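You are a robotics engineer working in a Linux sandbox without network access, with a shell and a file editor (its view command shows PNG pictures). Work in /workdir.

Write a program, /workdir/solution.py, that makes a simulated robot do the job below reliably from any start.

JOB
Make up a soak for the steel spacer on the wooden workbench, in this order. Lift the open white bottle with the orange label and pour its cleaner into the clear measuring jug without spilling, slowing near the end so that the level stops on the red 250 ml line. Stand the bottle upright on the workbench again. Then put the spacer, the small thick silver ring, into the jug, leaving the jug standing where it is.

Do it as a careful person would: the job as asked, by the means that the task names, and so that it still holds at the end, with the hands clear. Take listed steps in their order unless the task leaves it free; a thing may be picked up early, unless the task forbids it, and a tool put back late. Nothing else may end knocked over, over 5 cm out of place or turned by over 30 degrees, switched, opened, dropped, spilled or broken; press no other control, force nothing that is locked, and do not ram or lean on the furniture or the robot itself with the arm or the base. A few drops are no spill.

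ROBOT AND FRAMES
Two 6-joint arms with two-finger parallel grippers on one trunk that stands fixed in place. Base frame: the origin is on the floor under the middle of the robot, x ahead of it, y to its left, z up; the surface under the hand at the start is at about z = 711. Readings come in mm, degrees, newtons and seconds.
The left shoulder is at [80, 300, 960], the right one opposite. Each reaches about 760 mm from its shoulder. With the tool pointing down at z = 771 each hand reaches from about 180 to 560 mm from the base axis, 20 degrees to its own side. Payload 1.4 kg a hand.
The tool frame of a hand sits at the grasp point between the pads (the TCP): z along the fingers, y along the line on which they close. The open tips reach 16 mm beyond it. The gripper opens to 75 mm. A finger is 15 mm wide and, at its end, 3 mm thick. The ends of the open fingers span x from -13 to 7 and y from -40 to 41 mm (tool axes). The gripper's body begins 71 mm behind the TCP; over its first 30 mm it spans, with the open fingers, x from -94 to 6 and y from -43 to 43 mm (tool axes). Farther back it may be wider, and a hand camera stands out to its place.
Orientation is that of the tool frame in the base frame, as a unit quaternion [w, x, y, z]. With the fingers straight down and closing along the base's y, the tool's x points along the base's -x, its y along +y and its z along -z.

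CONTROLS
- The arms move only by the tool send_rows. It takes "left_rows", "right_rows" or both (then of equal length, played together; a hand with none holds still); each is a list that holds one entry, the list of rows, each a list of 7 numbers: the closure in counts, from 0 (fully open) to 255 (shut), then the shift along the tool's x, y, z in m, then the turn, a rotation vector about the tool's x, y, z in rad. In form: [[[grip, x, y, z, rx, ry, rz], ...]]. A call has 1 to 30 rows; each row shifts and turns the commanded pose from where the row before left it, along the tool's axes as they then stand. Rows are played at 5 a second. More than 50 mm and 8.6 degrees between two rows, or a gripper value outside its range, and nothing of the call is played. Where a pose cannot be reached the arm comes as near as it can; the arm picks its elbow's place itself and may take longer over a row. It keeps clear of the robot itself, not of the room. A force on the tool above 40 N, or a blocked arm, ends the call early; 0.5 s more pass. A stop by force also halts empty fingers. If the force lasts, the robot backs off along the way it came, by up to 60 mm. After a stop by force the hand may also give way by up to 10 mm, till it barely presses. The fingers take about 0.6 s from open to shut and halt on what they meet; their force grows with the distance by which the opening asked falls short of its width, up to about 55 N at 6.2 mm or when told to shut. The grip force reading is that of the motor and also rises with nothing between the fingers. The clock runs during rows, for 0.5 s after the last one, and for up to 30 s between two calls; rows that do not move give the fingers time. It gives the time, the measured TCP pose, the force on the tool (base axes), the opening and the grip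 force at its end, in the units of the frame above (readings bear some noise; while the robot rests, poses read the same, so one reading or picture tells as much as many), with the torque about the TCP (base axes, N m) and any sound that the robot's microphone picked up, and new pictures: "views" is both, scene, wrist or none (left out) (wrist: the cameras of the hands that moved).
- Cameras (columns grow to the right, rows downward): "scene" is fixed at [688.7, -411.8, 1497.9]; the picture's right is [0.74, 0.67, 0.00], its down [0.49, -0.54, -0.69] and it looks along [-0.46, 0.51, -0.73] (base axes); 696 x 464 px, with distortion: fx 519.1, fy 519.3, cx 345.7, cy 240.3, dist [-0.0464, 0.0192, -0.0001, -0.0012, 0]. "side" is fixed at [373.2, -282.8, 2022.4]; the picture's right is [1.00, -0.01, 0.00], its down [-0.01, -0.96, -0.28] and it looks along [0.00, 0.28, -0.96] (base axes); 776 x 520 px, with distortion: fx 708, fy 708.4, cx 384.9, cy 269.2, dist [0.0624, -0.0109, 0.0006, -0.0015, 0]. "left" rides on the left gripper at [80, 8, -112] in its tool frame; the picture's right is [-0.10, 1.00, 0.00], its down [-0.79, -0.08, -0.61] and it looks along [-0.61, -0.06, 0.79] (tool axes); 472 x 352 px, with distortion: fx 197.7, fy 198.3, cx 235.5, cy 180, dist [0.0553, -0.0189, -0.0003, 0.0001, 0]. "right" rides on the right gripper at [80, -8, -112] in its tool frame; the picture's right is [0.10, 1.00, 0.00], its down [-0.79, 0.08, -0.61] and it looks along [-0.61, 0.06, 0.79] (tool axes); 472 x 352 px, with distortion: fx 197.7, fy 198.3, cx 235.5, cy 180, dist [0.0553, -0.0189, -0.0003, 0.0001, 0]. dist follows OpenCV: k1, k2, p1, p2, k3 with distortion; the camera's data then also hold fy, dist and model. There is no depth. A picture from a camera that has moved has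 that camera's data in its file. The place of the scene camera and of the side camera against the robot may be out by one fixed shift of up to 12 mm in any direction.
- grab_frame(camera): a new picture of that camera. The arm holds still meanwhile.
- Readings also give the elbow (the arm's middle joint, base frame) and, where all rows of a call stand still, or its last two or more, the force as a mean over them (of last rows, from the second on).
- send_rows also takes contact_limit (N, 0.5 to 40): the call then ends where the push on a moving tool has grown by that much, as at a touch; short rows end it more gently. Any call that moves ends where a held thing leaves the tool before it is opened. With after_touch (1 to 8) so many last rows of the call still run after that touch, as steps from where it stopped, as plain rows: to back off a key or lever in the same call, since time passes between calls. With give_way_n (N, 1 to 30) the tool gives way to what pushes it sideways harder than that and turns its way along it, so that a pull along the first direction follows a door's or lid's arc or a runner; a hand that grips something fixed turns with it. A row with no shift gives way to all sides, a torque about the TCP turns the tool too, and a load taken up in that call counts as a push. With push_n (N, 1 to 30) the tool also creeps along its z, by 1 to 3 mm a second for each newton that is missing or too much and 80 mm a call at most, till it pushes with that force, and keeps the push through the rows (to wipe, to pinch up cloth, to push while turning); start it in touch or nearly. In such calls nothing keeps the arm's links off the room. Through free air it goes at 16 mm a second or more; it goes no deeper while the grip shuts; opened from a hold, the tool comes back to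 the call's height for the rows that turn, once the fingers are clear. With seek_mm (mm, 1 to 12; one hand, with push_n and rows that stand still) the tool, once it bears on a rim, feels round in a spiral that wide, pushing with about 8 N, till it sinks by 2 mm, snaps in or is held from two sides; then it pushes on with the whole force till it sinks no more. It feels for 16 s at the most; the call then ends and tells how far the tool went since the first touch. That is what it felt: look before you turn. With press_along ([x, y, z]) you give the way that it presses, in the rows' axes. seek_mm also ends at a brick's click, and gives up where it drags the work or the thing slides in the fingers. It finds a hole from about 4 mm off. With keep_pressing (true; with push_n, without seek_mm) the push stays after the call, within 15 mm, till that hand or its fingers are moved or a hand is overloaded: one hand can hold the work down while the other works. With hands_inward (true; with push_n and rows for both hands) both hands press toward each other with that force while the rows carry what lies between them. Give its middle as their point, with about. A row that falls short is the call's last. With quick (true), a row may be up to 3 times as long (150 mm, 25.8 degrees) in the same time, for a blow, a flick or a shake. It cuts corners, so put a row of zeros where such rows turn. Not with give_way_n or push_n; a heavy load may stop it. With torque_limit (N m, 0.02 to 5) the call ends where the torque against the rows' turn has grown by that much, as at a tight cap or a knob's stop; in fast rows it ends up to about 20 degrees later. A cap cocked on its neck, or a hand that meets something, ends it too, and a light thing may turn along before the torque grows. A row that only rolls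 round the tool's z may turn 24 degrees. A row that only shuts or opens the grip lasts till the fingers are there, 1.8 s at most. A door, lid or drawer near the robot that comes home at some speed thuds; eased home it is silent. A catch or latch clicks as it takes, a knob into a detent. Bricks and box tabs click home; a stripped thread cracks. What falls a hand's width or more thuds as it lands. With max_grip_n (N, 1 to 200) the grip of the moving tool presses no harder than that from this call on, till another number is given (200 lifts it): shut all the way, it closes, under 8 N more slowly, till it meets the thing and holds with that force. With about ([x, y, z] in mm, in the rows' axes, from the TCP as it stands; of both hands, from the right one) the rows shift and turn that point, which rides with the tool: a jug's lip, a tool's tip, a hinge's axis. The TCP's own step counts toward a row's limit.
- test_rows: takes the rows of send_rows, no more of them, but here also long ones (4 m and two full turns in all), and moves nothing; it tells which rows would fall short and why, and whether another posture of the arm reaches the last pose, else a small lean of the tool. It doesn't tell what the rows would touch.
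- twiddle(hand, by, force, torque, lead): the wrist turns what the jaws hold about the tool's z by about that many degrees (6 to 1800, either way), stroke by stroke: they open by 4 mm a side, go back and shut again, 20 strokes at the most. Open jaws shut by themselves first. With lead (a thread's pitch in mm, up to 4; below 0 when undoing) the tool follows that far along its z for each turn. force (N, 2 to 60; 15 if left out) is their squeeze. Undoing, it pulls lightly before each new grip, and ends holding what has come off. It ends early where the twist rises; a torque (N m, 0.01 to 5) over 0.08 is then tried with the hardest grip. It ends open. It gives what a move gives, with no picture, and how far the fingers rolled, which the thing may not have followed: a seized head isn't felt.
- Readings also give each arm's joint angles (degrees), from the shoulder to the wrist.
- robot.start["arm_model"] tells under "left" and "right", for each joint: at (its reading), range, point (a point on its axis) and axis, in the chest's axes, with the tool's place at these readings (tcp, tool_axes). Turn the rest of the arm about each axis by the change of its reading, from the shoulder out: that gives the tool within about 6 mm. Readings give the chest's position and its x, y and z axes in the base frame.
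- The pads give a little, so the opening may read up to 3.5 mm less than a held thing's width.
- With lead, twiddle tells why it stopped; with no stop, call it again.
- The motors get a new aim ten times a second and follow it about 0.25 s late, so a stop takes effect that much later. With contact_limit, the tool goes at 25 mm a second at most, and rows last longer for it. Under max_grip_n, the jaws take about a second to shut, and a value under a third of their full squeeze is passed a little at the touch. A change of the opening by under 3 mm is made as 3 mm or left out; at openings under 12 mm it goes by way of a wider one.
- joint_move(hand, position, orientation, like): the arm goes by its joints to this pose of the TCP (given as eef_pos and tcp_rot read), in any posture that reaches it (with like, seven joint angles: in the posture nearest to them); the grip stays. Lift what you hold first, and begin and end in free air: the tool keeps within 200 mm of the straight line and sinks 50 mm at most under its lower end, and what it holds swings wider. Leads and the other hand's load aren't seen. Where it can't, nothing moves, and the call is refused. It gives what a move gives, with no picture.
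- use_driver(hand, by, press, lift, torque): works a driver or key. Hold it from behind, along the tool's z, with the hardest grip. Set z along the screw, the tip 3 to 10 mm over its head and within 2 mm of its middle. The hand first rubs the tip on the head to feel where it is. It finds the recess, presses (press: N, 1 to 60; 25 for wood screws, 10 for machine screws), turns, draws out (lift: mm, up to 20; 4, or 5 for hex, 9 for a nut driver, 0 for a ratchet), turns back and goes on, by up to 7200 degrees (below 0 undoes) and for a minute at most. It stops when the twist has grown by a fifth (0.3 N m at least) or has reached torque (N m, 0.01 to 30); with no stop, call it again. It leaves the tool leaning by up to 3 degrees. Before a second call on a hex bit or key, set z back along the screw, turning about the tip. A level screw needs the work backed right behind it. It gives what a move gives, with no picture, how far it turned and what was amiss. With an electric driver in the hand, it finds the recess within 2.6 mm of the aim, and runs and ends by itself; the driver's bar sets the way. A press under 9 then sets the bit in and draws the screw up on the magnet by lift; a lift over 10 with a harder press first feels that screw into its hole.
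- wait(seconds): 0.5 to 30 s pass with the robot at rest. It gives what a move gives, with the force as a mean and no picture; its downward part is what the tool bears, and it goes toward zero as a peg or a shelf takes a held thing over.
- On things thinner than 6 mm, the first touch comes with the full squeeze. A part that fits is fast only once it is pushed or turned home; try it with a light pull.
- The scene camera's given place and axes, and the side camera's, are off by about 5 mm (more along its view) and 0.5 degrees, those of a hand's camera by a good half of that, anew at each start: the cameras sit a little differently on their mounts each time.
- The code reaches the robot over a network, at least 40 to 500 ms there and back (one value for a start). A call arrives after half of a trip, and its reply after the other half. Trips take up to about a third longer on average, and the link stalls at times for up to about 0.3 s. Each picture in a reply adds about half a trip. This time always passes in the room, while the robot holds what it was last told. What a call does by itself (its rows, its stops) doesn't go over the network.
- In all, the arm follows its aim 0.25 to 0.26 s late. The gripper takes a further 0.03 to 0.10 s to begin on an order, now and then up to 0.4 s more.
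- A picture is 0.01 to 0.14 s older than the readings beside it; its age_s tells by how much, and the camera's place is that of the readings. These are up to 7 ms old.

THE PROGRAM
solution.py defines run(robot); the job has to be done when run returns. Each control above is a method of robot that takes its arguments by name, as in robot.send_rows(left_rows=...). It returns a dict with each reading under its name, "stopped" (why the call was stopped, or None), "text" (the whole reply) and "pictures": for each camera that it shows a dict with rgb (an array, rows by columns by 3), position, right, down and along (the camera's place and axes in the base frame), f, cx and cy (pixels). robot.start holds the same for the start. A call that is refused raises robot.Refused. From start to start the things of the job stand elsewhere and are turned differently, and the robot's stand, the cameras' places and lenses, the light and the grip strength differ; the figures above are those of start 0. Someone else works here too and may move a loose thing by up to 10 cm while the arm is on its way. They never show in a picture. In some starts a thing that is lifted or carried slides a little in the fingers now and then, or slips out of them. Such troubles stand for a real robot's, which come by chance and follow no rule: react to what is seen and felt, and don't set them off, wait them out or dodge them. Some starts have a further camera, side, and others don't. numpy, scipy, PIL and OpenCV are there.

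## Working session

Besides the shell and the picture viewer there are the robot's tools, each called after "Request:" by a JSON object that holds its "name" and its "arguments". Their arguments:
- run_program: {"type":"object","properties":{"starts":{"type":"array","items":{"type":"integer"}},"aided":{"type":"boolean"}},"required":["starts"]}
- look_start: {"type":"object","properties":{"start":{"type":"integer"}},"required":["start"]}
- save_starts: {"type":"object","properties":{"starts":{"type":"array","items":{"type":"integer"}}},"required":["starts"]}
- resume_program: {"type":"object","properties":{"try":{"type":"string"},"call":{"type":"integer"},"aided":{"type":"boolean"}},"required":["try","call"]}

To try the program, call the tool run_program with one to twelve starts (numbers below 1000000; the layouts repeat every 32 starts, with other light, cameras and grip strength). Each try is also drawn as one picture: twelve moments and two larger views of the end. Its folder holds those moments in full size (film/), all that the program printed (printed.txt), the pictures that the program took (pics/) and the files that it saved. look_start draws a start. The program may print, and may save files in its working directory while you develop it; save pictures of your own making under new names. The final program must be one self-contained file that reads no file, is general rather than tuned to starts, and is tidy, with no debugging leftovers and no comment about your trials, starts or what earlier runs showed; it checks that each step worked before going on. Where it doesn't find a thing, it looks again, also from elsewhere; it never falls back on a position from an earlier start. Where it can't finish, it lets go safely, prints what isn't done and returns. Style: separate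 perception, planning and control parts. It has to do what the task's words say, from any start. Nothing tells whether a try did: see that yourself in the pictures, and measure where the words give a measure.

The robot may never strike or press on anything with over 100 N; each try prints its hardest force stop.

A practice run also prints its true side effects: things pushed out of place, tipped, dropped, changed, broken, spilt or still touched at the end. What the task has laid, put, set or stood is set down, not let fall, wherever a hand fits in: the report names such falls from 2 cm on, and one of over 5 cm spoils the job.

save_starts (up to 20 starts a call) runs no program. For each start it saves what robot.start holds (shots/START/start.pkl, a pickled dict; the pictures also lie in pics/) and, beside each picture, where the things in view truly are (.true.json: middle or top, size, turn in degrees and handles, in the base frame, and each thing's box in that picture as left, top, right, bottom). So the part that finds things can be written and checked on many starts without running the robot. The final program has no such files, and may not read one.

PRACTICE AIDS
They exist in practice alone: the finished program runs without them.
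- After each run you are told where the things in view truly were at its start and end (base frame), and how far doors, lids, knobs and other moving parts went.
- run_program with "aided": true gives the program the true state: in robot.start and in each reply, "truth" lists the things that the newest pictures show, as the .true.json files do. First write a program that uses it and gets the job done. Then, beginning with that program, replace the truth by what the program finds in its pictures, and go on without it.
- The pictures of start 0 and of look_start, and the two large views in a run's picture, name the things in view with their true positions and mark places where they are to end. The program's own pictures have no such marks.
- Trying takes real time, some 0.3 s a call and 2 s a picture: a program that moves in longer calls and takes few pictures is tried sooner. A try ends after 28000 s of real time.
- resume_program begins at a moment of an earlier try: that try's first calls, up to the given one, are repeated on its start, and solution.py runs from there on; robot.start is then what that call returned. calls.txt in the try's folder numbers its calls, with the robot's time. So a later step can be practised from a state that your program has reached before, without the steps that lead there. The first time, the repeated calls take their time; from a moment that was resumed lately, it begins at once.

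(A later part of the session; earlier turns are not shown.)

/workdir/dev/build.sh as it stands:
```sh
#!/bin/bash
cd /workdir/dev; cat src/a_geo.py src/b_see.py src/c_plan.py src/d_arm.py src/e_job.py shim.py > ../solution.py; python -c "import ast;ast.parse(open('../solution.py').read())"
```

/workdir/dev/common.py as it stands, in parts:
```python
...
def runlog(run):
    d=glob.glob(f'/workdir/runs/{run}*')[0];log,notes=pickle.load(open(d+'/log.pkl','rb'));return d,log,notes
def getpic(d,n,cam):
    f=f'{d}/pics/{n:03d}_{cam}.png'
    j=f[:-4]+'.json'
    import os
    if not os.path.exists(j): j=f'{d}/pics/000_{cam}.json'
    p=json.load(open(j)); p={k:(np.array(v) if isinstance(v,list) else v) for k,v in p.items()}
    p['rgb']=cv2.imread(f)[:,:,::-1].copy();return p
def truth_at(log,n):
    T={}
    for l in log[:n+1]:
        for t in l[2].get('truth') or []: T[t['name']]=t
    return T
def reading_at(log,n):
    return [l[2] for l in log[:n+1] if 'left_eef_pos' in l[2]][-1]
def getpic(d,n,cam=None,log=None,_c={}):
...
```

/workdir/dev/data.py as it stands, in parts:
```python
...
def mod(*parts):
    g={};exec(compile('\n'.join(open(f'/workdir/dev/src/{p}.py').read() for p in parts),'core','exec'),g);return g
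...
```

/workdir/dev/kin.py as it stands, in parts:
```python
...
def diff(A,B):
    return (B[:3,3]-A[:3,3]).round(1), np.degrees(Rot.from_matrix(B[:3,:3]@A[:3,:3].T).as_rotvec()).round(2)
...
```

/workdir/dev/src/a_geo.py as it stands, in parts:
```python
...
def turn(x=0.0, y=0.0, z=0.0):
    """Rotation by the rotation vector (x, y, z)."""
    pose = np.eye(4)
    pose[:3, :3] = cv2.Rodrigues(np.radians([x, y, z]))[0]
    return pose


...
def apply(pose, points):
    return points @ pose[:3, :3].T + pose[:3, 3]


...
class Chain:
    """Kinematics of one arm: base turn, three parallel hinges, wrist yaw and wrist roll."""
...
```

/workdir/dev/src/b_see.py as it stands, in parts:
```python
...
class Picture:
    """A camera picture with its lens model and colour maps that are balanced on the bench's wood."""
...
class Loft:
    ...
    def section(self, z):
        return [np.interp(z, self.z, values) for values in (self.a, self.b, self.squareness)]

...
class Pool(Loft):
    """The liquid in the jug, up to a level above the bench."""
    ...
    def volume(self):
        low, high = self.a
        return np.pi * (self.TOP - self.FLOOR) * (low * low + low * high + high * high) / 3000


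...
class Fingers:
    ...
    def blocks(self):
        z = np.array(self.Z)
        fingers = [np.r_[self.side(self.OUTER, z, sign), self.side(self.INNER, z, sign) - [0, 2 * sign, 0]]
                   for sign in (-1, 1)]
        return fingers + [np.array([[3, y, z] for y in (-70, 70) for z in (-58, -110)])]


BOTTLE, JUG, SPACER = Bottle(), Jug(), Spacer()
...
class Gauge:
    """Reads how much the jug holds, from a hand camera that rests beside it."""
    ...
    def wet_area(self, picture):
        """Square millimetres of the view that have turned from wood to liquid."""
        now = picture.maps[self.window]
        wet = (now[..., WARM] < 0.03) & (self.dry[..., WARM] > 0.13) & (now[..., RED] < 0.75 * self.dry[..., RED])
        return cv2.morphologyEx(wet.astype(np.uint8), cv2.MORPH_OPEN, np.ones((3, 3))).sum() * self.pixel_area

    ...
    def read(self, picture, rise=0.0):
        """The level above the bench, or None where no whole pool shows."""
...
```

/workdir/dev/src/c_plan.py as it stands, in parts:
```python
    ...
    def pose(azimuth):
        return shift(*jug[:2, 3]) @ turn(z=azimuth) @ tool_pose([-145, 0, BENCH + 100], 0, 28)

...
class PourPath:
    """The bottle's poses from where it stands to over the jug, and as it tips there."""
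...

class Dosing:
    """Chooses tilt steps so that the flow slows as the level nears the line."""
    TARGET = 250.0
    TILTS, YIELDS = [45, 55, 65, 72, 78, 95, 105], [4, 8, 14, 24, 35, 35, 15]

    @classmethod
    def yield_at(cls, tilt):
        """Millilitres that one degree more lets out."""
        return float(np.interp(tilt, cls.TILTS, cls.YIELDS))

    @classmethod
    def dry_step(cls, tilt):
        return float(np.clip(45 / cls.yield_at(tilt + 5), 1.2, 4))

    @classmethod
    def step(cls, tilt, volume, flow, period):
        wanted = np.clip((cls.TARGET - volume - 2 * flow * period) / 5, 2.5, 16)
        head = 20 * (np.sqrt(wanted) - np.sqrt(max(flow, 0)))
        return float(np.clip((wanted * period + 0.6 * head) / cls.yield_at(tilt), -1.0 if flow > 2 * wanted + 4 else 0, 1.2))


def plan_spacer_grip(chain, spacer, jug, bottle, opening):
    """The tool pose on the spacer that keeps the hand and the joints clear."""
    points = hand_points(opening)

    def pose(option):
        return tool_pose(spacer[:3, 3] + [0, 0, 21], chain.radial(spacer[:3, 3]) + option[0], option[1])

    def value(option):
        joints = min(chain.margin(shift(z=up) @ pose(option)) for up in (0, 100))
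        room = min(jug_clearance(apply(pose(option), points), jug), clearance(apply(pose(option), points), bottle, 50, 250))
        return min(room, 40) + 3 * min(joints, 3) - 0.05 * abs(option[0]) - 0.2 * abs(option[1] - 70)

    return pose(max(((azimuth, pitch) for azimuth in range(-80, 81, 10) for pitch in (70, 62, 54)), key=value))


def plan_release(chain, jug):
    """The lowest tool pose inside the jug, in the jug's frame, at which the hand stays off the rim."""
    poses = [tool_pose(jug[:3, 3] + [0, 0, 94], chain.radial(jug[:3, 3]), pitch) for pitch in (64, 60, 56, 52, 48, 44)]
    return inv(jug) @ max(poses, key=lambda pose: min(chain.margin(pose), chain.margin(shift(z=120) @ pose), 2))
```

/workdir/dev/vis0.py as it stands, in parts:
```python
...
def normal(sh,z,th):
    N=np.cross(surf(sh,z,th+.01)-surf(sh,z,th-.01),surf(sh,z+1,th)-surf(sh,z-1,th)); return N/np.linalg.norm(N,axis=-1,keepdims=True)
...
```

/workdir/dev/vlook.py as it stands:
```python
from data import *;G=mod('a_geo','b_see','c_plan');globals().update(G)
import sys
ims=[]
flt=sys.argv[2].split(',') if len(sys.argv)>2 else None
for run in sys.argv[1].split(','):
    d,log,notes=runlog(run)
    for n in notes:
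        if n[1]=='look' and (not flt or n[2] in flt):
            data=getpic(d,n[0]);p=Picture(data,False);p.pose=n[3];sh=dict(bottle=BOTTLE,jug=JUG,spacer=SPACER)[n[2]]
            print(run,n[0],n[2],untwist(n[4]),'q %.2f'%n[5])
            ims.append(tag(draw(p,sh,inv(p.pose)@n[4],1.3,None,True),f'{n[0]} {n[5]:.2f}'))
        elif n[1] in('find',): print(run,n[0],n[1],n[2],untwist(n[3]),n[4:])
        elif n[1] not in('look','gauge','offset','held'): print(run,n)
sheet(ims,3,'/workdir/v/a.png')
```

View /workdir/v/a.png

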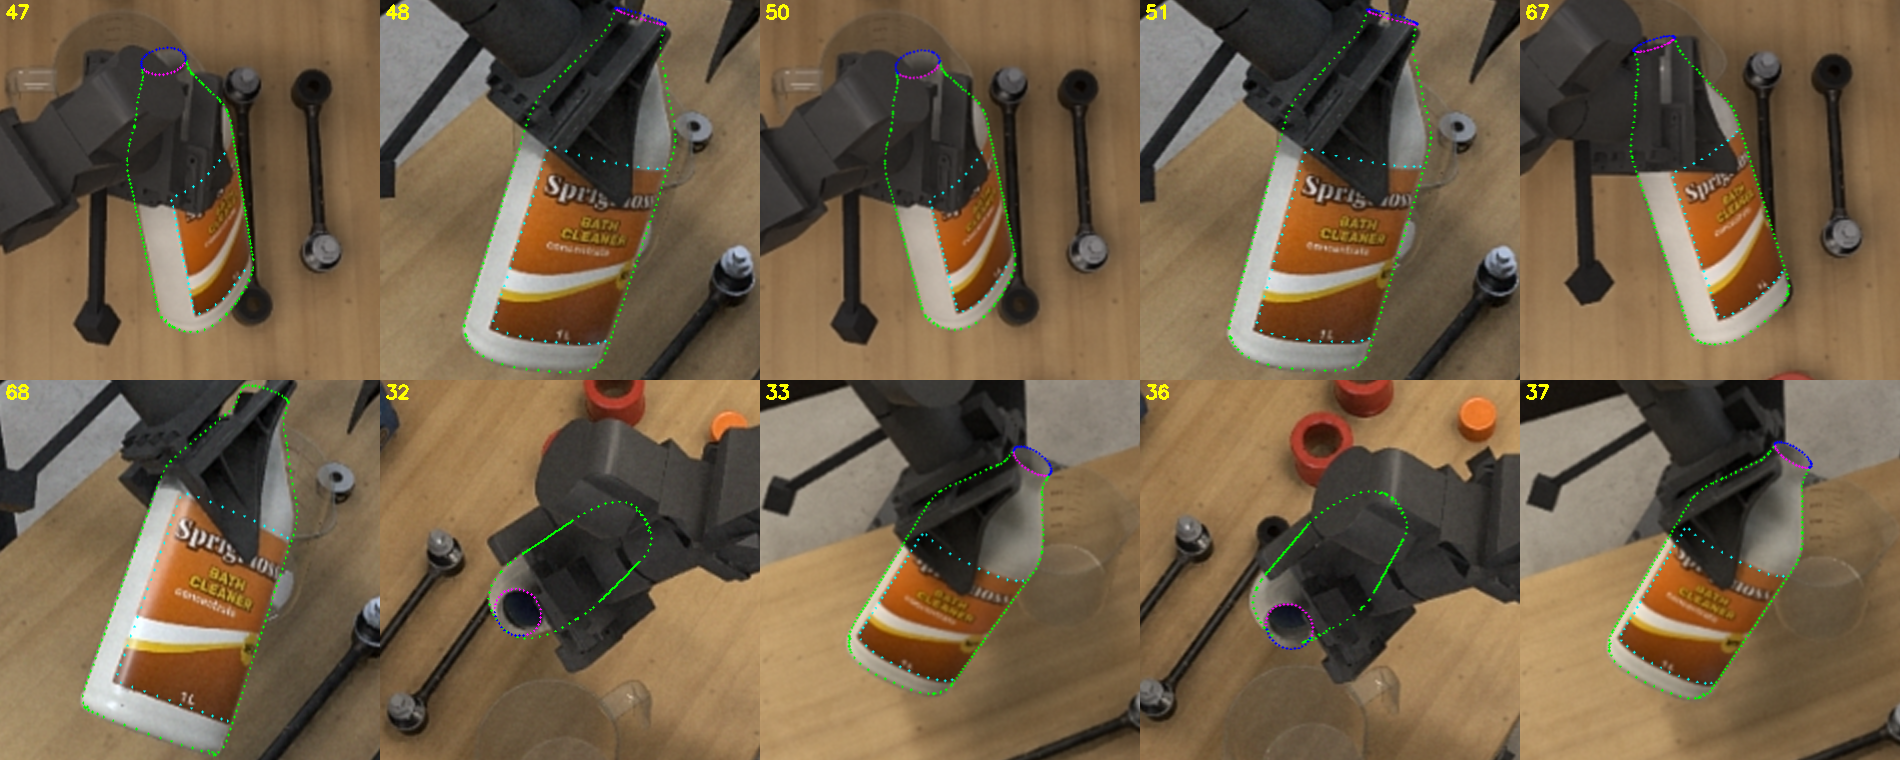

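```bash
cd /workdir/dev; sed -i "s/elif n\[1\] not in('look','gauge','offset','held')/elif n[1] not in('look','gauge','offset','held','pour')/; s/sheet(ims,3,'\/workdir\/v\/a.png')/sheet(ims,4,'\/workdir\/v\/a.png',0.75)/" vlook.py; python vlook.py 010_start0,010_start26 spacer,jug
```

```text
010_start0 6 find jug [429.1  15.3 711.    0.    0.   -0. ] (True, 0)
010_start0 6 find bottle [ 378.  -151.   711.     0.     0.   149.1] (True, 0)
010_start0 (6, 'plan', np.float64(72.10527234474316), np.float64(-76.95241936968304))
010_start0 (15, 'neck', 33.8)
010_start0 24 find bottle [ 376.2 -155.1  711.    -0.    -0.  -105.9] (True, 0)
010_start0 (24, 'plan', np.float64(74.06916030269028), 0.0)
010_start0 (36, 'body', 59.6)
010_start0 39 find jug [429.7  16.3 711.    0.    0.   -0. ] (True, 0)
010_start0 41 jug [432.5  12.4 731.7  -3.3  -2.7  -0.1] q 0.36
010_start0 (44, 'weight', np.float64(5.806601036668462))
010_start0 (46, 'weight', np.float64(6.275540291544792))
010_start0 (193, 'weight', np.float64(1.1769143753086526))
010_start0 205 find spacer [431.5 147.2 711.    0.    0.    0. ] (True, 0)
010_start0 207 spacer [439.3 144.4 717.1  -2.4  -1.4   0.5] q 0.71
010_start0 209 spacer [438.2 149.6 717.1  -2.4  -1.5   0.5] q 0.60
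010_start0 211 spacer [438.2 151.4 716.6  -2.5  -2.7   0.3] q 0.53
010_start0 (215, 'spacer', 32.9)
010_start0 219 jug [431.1   1.1 718.6  -4.   -0.3   0.3] q 0.32
010_start0 223 jug [433.2   4.  719.9  -4.1  -0.7   0.8] q 0.31
010_start26 6 find jug [429.7 -28.6 711.    0.    0.    0. ] (True, 0)
010_start26 6 find bottle [ 367.9 -251.7  711.    -0.    -0.  -127.4] (True, 0)
010_start26 (6, 'plan', np.float64(52.60413108984255), 0.0)
010_start26 (21, 'body', 59.0)
010_start26 24 find jug [430.  -28.9 711.    0.    0.    0. ] (True, 0)
010_start26 26 jug [441.8 -32.6 719.9  -1.8  -3.6   0.7] q 0.34
010_start26 (29, 'weight', np.float64(6.366922297385836))
010_start26 (31, 'weight', np.float64(6.260327776903714))
010_start26 (170, 'weight', np.float64(0.626047228268793))
010_start26 182 find spacer [460.1 195.6 711.    0.    0.    0. ] (True, 0)
010_start26 184 spacer [473.7 194.  710.3  -2.1  -0.4   1. ] q 0.63
010_start26 188 spacer [472.9 194.7 711.2  -2.2  -0.2   1.1] q 0.51
010_start26 192 spacer [470.9 192.9 711.7  -2.3  -0.    0.8] q 0.48
010_start26 (196, 'spacer', 32.6)
010_start26 200 jug [441.6 -41.5 719.1  -4.   -0.7   1.1] q 0.25
010_start26 204 jug [448.2 -43.5 726.4  -4.8  -2.5   1.2] q 0.28
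```

View /workdir/v/a.png

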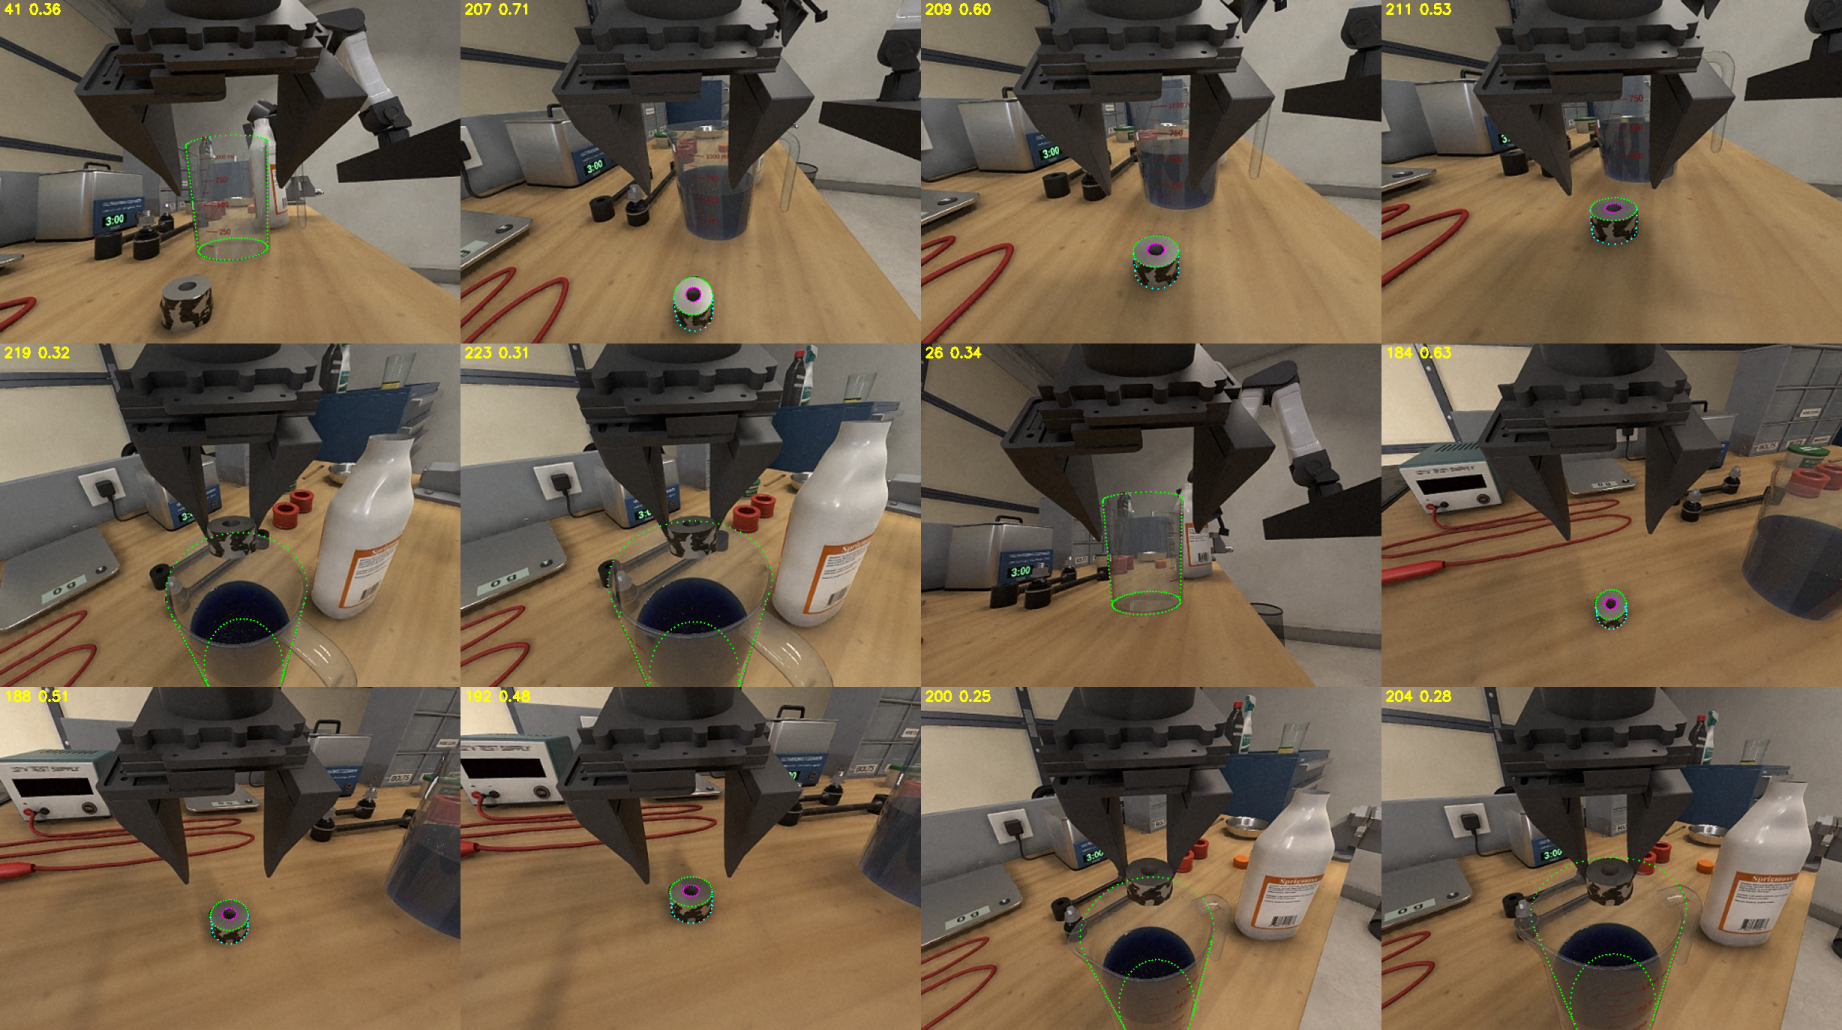

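```bash
cd /workdir/dev; cat > t15.py <<'E'
from data import *;G=mod('a_geo','b_see','c_plan');globals().update(G)
from scipy.optimize import least_squares
D=[]
for run in sys.argv[1].split(','):
    d,log,notes=runlog(run);seen=[n for n in notes if n[1]=='gauge'][0][2]
    P=[n for n in notes if n[1]=='pour'];p0=Picture(getpic(d,P[0][0]),False);g=Gauge(p0,p0.pose@seen);last=0;rise=0;rows=[]
    for n in P:
        l=None
        if n[5]>0:
            p=Picture(getpic(d,n[0]),False);a=g.wet_area(p);l=g.read(p,rise) if a>1300 else None
            if l: rise=l-last if last else 0;last=l
        rows.append((n[2],n[4],Pool(l).volume() if l else (0 if n[5]==0 else np.nan),truth_at(log,n[0])['bath cleaner bottle'].get('tilt',0)))
        if n[4]>108: break
    D.append(np.array(rows))
pickle.dump(D,open('fills.pkl','wb'))
K=[75,82,86,90,94,98,102,106]
def sim(R,cap,k,V0,off):
    t=np.arange(R[0,0],R[-1,0]+.5,.1);th=np.interp(t+.3,R[:,0],R[:,1])+off;V=0;o=[]
    for a in th: V+=.1*k*max(V0-V-np.interp(a,K,cap),0)**1.5;o.append(V)
    return np.interp(R[:,0]+.1,t,o)
def res(x):
    cap=np.r_[x[:7],0];r=np.concatenate([sim(R,cap,x[7],x[8+i],x[10]*i)-R[:,2] for i,R in enumerate(D)]);return np.r_[np.nan_to_num(r),0.02*np.diff(cap,2)]
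x=least_squares(res,[700,560,430,300,180,80,10,.05,520,510,0]).x
print(x[:7],x[7].round(3),x[8:],np.std(res(x)))
for i,R in enumerate(D): print(np.c_[R[:,1:],sim(R,np.r_[x[:7],0],x[7],x[8+i],x[10]*i)][R[:,1]>81][::2].T.round(0).astype(int))
E
python t15.py 010_start0,010_start26
```

```text
[1146.2  801.5  456.8  306.9  185.5   75.    14.3] 0.011 [581.2 588.6  -0.9] 2.659404010821442
[[                  81                   84                   86                   87                   88                   88                   89                   90                   91                   92
                    94                   95                   96                   98                  100                  102                  104                  107                  109]
 [                   0 -9223372036854775808 -9223372036854775808                   50                   80                  128                  157                  181                  207                  242
                   275                  315                  358                  396                  437                  472                  504                  521                  539]
 [                  82                   84                   87                   87                   89                   89                   89                   90                   92                   93
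                    94                   95                   97                   99                  101                  103                  105                  107                  110]
 [                   0                    0                   17                   50                   89                  125                  149                  179                  209                  240
                   280                  317                  358                  399                  441                  473                  501                  522                  535]]
[[                  81                   84                   86                   87                   88                   90                   90                   92                   93                   95
                    96                   98                  100                  103                  105                  108]
 [                   0                    0 -9223372036854775808 -9223372036854775808                   61                  100                  129                  178                  232                  277
                   324                  368                  418                  455                  495                  520]
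 [                  81                   84                   86                   87                   88                   90                   90                   92                   93                   95
                    97                   98                  100                  103                  105                  108]
 [                   0                    0                    3                   26                   65                   99                  129                  180                  232                  276
                   321                  365                  413                  456                  496                  524]]/workdir/dev/t15.py:19: RuntimeWarning: overflow encountered in scalar power
  for a in th: V+=.1*k*max(V0-V-np.interp(a,K,cap),0)**1.5;o.append(V)
scipy/optimize/_lsq/trf.py:527: RuntimeWarning: overflow encountered in dot
  cost_new = 0.5 * np.dot(f_new, f_new)
/workdir/dev/t15.py:25: RuntimeWarning: invalid value encountered in cast
  for i,R in enumerate(D): print(np.c_[R[:,1:],sim(R,np.r_[x[:7],0],x[7],x[8+i],x[10]*i)][R[:,1]>81][::2].T.round(0).astype(int))
```

```bash
cd /workdir/dev; python - <<'E'
from data import *;G=mod('a_geo','b_see','c_plan');globals().update(G)
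from kin import pose
import re,collections
for run in('010_start0','010_start26'):
    d,log,notes=runlog(run);P=[n for n in notes if n[1]=='pour']
    for n in P[::12]+P[-7:]:
        r=reading_at(log,n[0]);T=pose(r,'right');L=pose(r,'left')
        A=np.concatenate([np.linspace(b[:,None],b[None],5).reshape(-1,3) for b in Chain('right').blocks(T,60)]);B=np.concatenate([np.linspace(b[:,None],b[None],5).reshape(-1,3) for b in Chain('left').blocks(L,75)])
        from scipy.spatial import cKDTree
        print(n[0],round(n[3]),r['left_eef_pos'],r['right_eef_pos'],r['right_contact_force'],round(cKDTree(A).query(B)[0].min()))
    c=collections.Counter(re.sub(r'-?[\d.]+','#',x)[:110] for l in log for x in l[2].get('text','').split('\n') if not re.match(r'(left|right)_|clock|chest|truth',x))
print(c.most_common(12))
E
```

```text
54 42 [394.4, 158.0, 814.1] [472.1, -71.3, 928.3] [5.7, 4.6, -4.9] 182
82 74 [393.5, 157.8, 813.6] [475.3, -86.1, 901.8] [-3.2, -3.5, -4.8] 153
106 86 [393.3, 157.7, 813.3] [476.7, -87.2, 909.1] [-3.4, -4.4, -3.9] 130
130 91 [393.0, 157.6, 813.0] [476.3, -87.1, 916.7] [-2.9, -4.0, -2.8] 120
154 100 [392.7, 157.5, 812.8] [477.3, -83.5, 937.5] [-2.9, -4.7, -0.4] 103
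178 115 [392.5, 157.4, 812.5] [469.9, -72.9, 962.4] [-2.2, -3.3, -0.7] 83
170 110 [392.6, 157.4, 812.6] [473.1, -76.6, 955.1] [-1.3, -3.2, 0.0] 90
172 111 [392.6, 157.4, 812.6] [472.1, -76.8, 956.7] [-2.1, -3.5, -0.5] 89
174 112 [392.5, 157.4, 812.6] [471.1, -75.2, 958.6] [-1.0, -3.9, -0.9] 86
176 114 [392.5, 157.4, 812.6] [471.4, -74.6, 962.1] [-1.3, -1.9, -0.1] 86
178 115 [392.5, 157.4, 812.5] [469.9, -72.9, 962.4] [-2.2, -3.3, -0.7] 83
180 116 [392.5, 157.4, 812.5] [470.4, -71.7, 963.9] [-2.8, -3.0, -0.4] 81
182 117 [392.5, 157.4, 812.5] [469.5, -69.9, 966.2] [-1.6, -2.7, 1.0] 79
40 42 [393.6, 112.5, 813.3] [474.4, -133.0, 930.2] [-7.0, -2.9, -6.5] 194
67 74 [393.1, 112.4, 812.6] [477.9, -144.1, 901.1] [-0.3, -1.1, -2.7] 158
91 87 [392.8, 112.3, 812.3] [477.4, -147.1, 906.9] [-2.5, -4.4, -4.8] 137
115 94 [392.5, 112.1, 812.2] [477.7, -146.1, 919.3] [-1.5, -2.9, -2.6] 124
139 106 [392.3, 112.1, 811.9] [478.4, -139.5, 944.8] [0.9, 1.0, -0.4] 103
147 111 [392.2, 112.1, 811.8] [476.2, -134.6, 953.3] [-2.1, -2.1, -0.2] 94
149 112 [392.2, 112.1, 811.8] [476.0, -134.1, 956.7] [-0.8, -2.9, 0.8] 93
151 113 [392.1, 112.1, 811.8] [474.7, -132.3, 959.0] [-1.8, -2.2, 0.8] 91
153 114 [392.1, 112.1, 811.8] [474.4, -131.3, 962.4] [-0.7, -1.1, 0.4] 90
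155 115 [392.1, 112.0, 811.7] [473.1, -129.5, 962.3] [-1.6, -0.3, -0.6] 86
157 117 [392.1, 112.0, 811.7] [472.1, -128.0, 965.3] [-1.5, -1.6, 0.5] 85
159 118 [392.1, 112.0, 811.7] [472.8, -126.5, 967.4] [-0.6, -1.7, 0.4] 83
[('taken', 94), ("right joints allow a turn about the tool's z of: [#, #]", 92), ("left joints allow a turn about the tool's z of: [#, #]", 26)]
```

```bash
cd /workdir/dev; python - <<'E'
p='src/c_plan.py';s=open(p).read()
a=s.index('class Dosing');b=s.index('def plan_spacer_grip')
s=s[:a]+'''class Dosing:
    """Chooses tilt steps from the readings of the volume, so that the flow slows as the level nears the line."""
    TARGET, SLACK = 250.0, 7.0
    FASTEST, SLOWEST, STOP_DELAY = 13.0, 2.2, 0.7
    TILTS = [45, 60, 70, 78, 85, 92, 100, 110]
    YIELDS = [3, 6, 11, 20, 30, 28, 18, 8]
    HEADS = [0.3, 0.5, 0.7, 0.9, 1.0, 1.0, 0.8, 0.6]

    def __init__(self):
        self.times, self.volumes = [], []

    def record(self, time, volume):
        self.times, self.volumes = self.times[-2:] + [time], self.volumes[-2:] + [volume]

    @property
    def flow(self):
        return max(np.polyfit(self.times, self.volumes, 1)[0], 0.0) if len(self.times) > 1 else None

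    def enough(self, period):
        return self.volumes[-1] + (self.flow or 0) * (self.STOP_DELAY + period / 2) >= self.TARGET

    def blind_step(self, tilt, period, running):
        """The step before the pool covers the jug's floor."""
        if running:
            return 8 * period / np.interp(tilt, self.TILTS, self.YIELDS)
        return 1.2 / np.interp(tilt + 5, self.TILTS, self.HEADS)

    def step(self, tilt, period):
        """Make up for what runs out, and bring the flow to what suits the rest; its root grows with the tilt."""
        if self.flow is None:
            return 0.0
        rest = self.TARGET - self.volumes[-1] - 1.5 * period * self.flow
        wanted = np.clip(self.SLOWEST + rest / 7, self.SLOWEST, self.FASTEST)
        upkeep = min(wanted, self.flow) * period / np.interp(tilt, self.TILTS, self.YIELDS)
        change = 0.4 * (np.sqrt(wanted) - np.sqrt(self.flow)) / np.interp(tilt, self.TILTS, self.HEADS)
        return float(np.clip(upkeep + change, -1.0 if self.flow > wanted + 4 else 0.0, 2.0))


'''+s[b:]
open(p,'w').write(s)
E
cat > t16.py <<'E'
from data import *;G=mod('a_geo','b_see','c_plan');globals().update(G)
g=np.stack(np.meshgrid(np.arange(-49,50,2.),np.arange(-31,32,2.),np.arange(1,233,2.)),-1).reshape(-1,3)
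a,b,pw=BOTTLE.section(g[:,2]);g=g[abs(g[:,0]/(a-1))**pw+abs(g[:,1]/(b-1))**pw<1]
T=np.arange(30,125,1.);H=np.arange(-10,25,.5);C=[]
for t in T:
    z=np.sort(apply(turn(y=t)@turn(z=-50)@inv(PourPath.LIP),g)[:,2]);C.append(np.searchsorted(z,H)*.008+1e-4*H)
C=np.array(C)
def head(t,V):
    i=int(np.clip(t-30,0,len(T)-2));f=t-30-i;return np.interp(V,C[i]*(1-f)+C[i+1]*f,H)
def trial(rng,V0,trip,k,off,show=False):
    D=Dosing();cmd=act=tilt=42.;V=0;now=0;Qs=[]
    def run(dt,to=None):
        nonlocal V,now,cmd,act
        c0=cmd;n=max(int(dt/.05),1)
        for i in range(n):
            if to is not None: cmd=c0+(to-c0)*(i+1)/n
            if abs(cmd-act)>.45+stick[0]: act=cmd-np.sign(cmd-act)*.45;stick[0]=rng.uniform(0,.4)
            Q=k*max(head(act-off,V0-V),0)**2;V+=Q*dt/n;now+=dt/n;Qs.append(Q)
    stick=[0];then=-1
    while tilt<112:
        run(trip/2);v=V+rng.normal(0,1.3);t=now;period=max(t-then,.7);then=t;run(trip+.1+trip/2+.2)
        if v>38:
            D.record(t,v)
            if D.enough(period): break
            st=D.step(tilt,period)
        else: st=D.blind_step(tilt,period,v>4)
        if show and v>0: print('%.1f %.1f v %.0f Q %.1f st %.2f'%(t,tilt,v,Qs[-1],st))
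        tilt+=st;run(.2,tilt);run(.3+trip/2)
    q=Qs[-1];run(.5,tilt-14);run(1);return V,q,max(Qs),now
rng=np.random.default_rng(0)
trial(rng,560,.2,.35,3,True)
for V0 in(300,420,560,750,900):
  for trip in(.05,.3,.6):
    R=np.array([trial(rng,V0,trip,rng.choice([.2,.35,.7]),rng.uniform(0,5)) for _ in range(20)])
    print(V0,trip,'V %.1f+-%.1f max %.0f'%(R[:,0].mean(),R[:,0].std(),R[:,0].max()),'endQ %.1f max %.1f peak %.0f/%.0f t %.0f'%(R[:,1].mean(),R[:,1].max(),R[:,2].mean(),R[:,2].max(),R[:,3].mean()))
E
python t16.py
```

```text
0.1 42.0 v 0 Q 0.0 st 3.67
1.4 45.7 v 0 Q 0.0 st 3.19
6.6 56.8 v 0 Q 0.0 st 2.24
9.2 61.1 v 0 Q 0.0 st 1.93
13.1 66.6 v 0 Q 0.0 st 1.62
14.4 68.2 v 1 Q 0.0 st 1.54
22.2 76.6 v 0 Q 0.0 st 1.26
23.5 77.8 v 1 Q 0.0 st 1.24
24.8 79.1 v 2 Q 0.0 st 1.22
27.4 81.5 v 0 Q 0.0 st 1.20
28.7 82.7 v 1 Q 0.0 st 1.20
30.0 83.9 v 1 Q 0.0 st 1.20
32.6 86.3 v 7 Q 6.7 st 0.35
33.9 86.6 v 16 Q 7.2 st 0.35
35.2 87.0 v 28 Q 5.7 st 0.35
36.5 87.3 v 38 Q 8.3 st 0.35
37.8 87.7 v 49 Q 7.4 st 0.00
39.1 87.7 v 56 Q 5.8 st 0.73
40.4 88.4 v 70 Q 9.8 st 0.66
41.7 89.1 v 84 Q 10.5 st 0.62
43.0 89.7 v 105 Q 13.0 st 0.57
44.3 90.3 v 125 Q 13.3 st 0.45
45.6 90.7 v 139 Q 12.7 st 0.58
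46.9 91.3 v 161 Q 11.2 st 0.35
48.2 91.7 v 178 Q 11.8 st -0.03
49.5 91.6 v 194 Q 8.7 st -0.07
50.8 91.6 v 204 Q 6.7 st 0.01
52.1 91.6 v 210 Q 5.3 st 0.24
53.4 91.8 v 220 Q 4.3 st 0.12
54.7 91.9 v 228 Q 5.3 st 0.00
56.0 91.9 v 233 Q 4.2 st 0.00
57.3 91.9 v 239 Q 3.5 st 0.00
58.6 91.9 v 242 Q 2.9 st 0.00
300 0.05 V 248.7+-2.5 max 254 endQ 2.5 max 3.5 peak 19/23 t 56
300 0.3 V 249.8+-2.2 max 254 endQ 1.9 max 3.0 peak 21/26 t 80
300 0.6 V 250.2+-2.2 max 254 endQ 1.6 max 2.5 peak 20/25 t 108
420 0.05 V 248.7+-2.2 max 253 endQ 3.0 max 4.6 peak 18/21 t 53
420 0.3 V 249.6+-2.0 max 254 endQ 2.4 max 3.6 peak 20/23 t 74
420 0.6 V 250.0+-2.9 max 255 endQ 2.1 max 3.1 peak 21/28 t 98
560 0.05 V 247.8+-2.7 max 253 endQ 3.6 max 5.6 peak 18/25 t 50
560 0.3 V 248.4+-2.4 max 253 endQ 2.7 max 4.2 peak 19/23 t 68
560 0.6 V 250.2+-4.2 max 256 endQ 2.6 max 5.7 peak 21/25 t 92
750 0.05 V 248.3+-2.5 max 255 endQ 3.4 max 5.2 peak 18/22 t 46
750 0.3 V 249.0+-1.9 max 253 endQ 2.8 max 3.7 peak 18/24 t 61
750 0.6 V 250.3+-1.8 max 254 endQ 2.3 max 4.6 peak 20/27 t 81
900 0.05 V 248.3+-2.3 max 253 endQ 3.6 max 6.1 peak 16/19 t 43
900 0.3 V 249.3+-3.0 max 257 endQ 2.4 max 4.3 peak 18/24 t 53
900 0.6 V 250.5+-3.0 max 256 endQ 2.2 max 3.6 peak 17/24 t 66
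```

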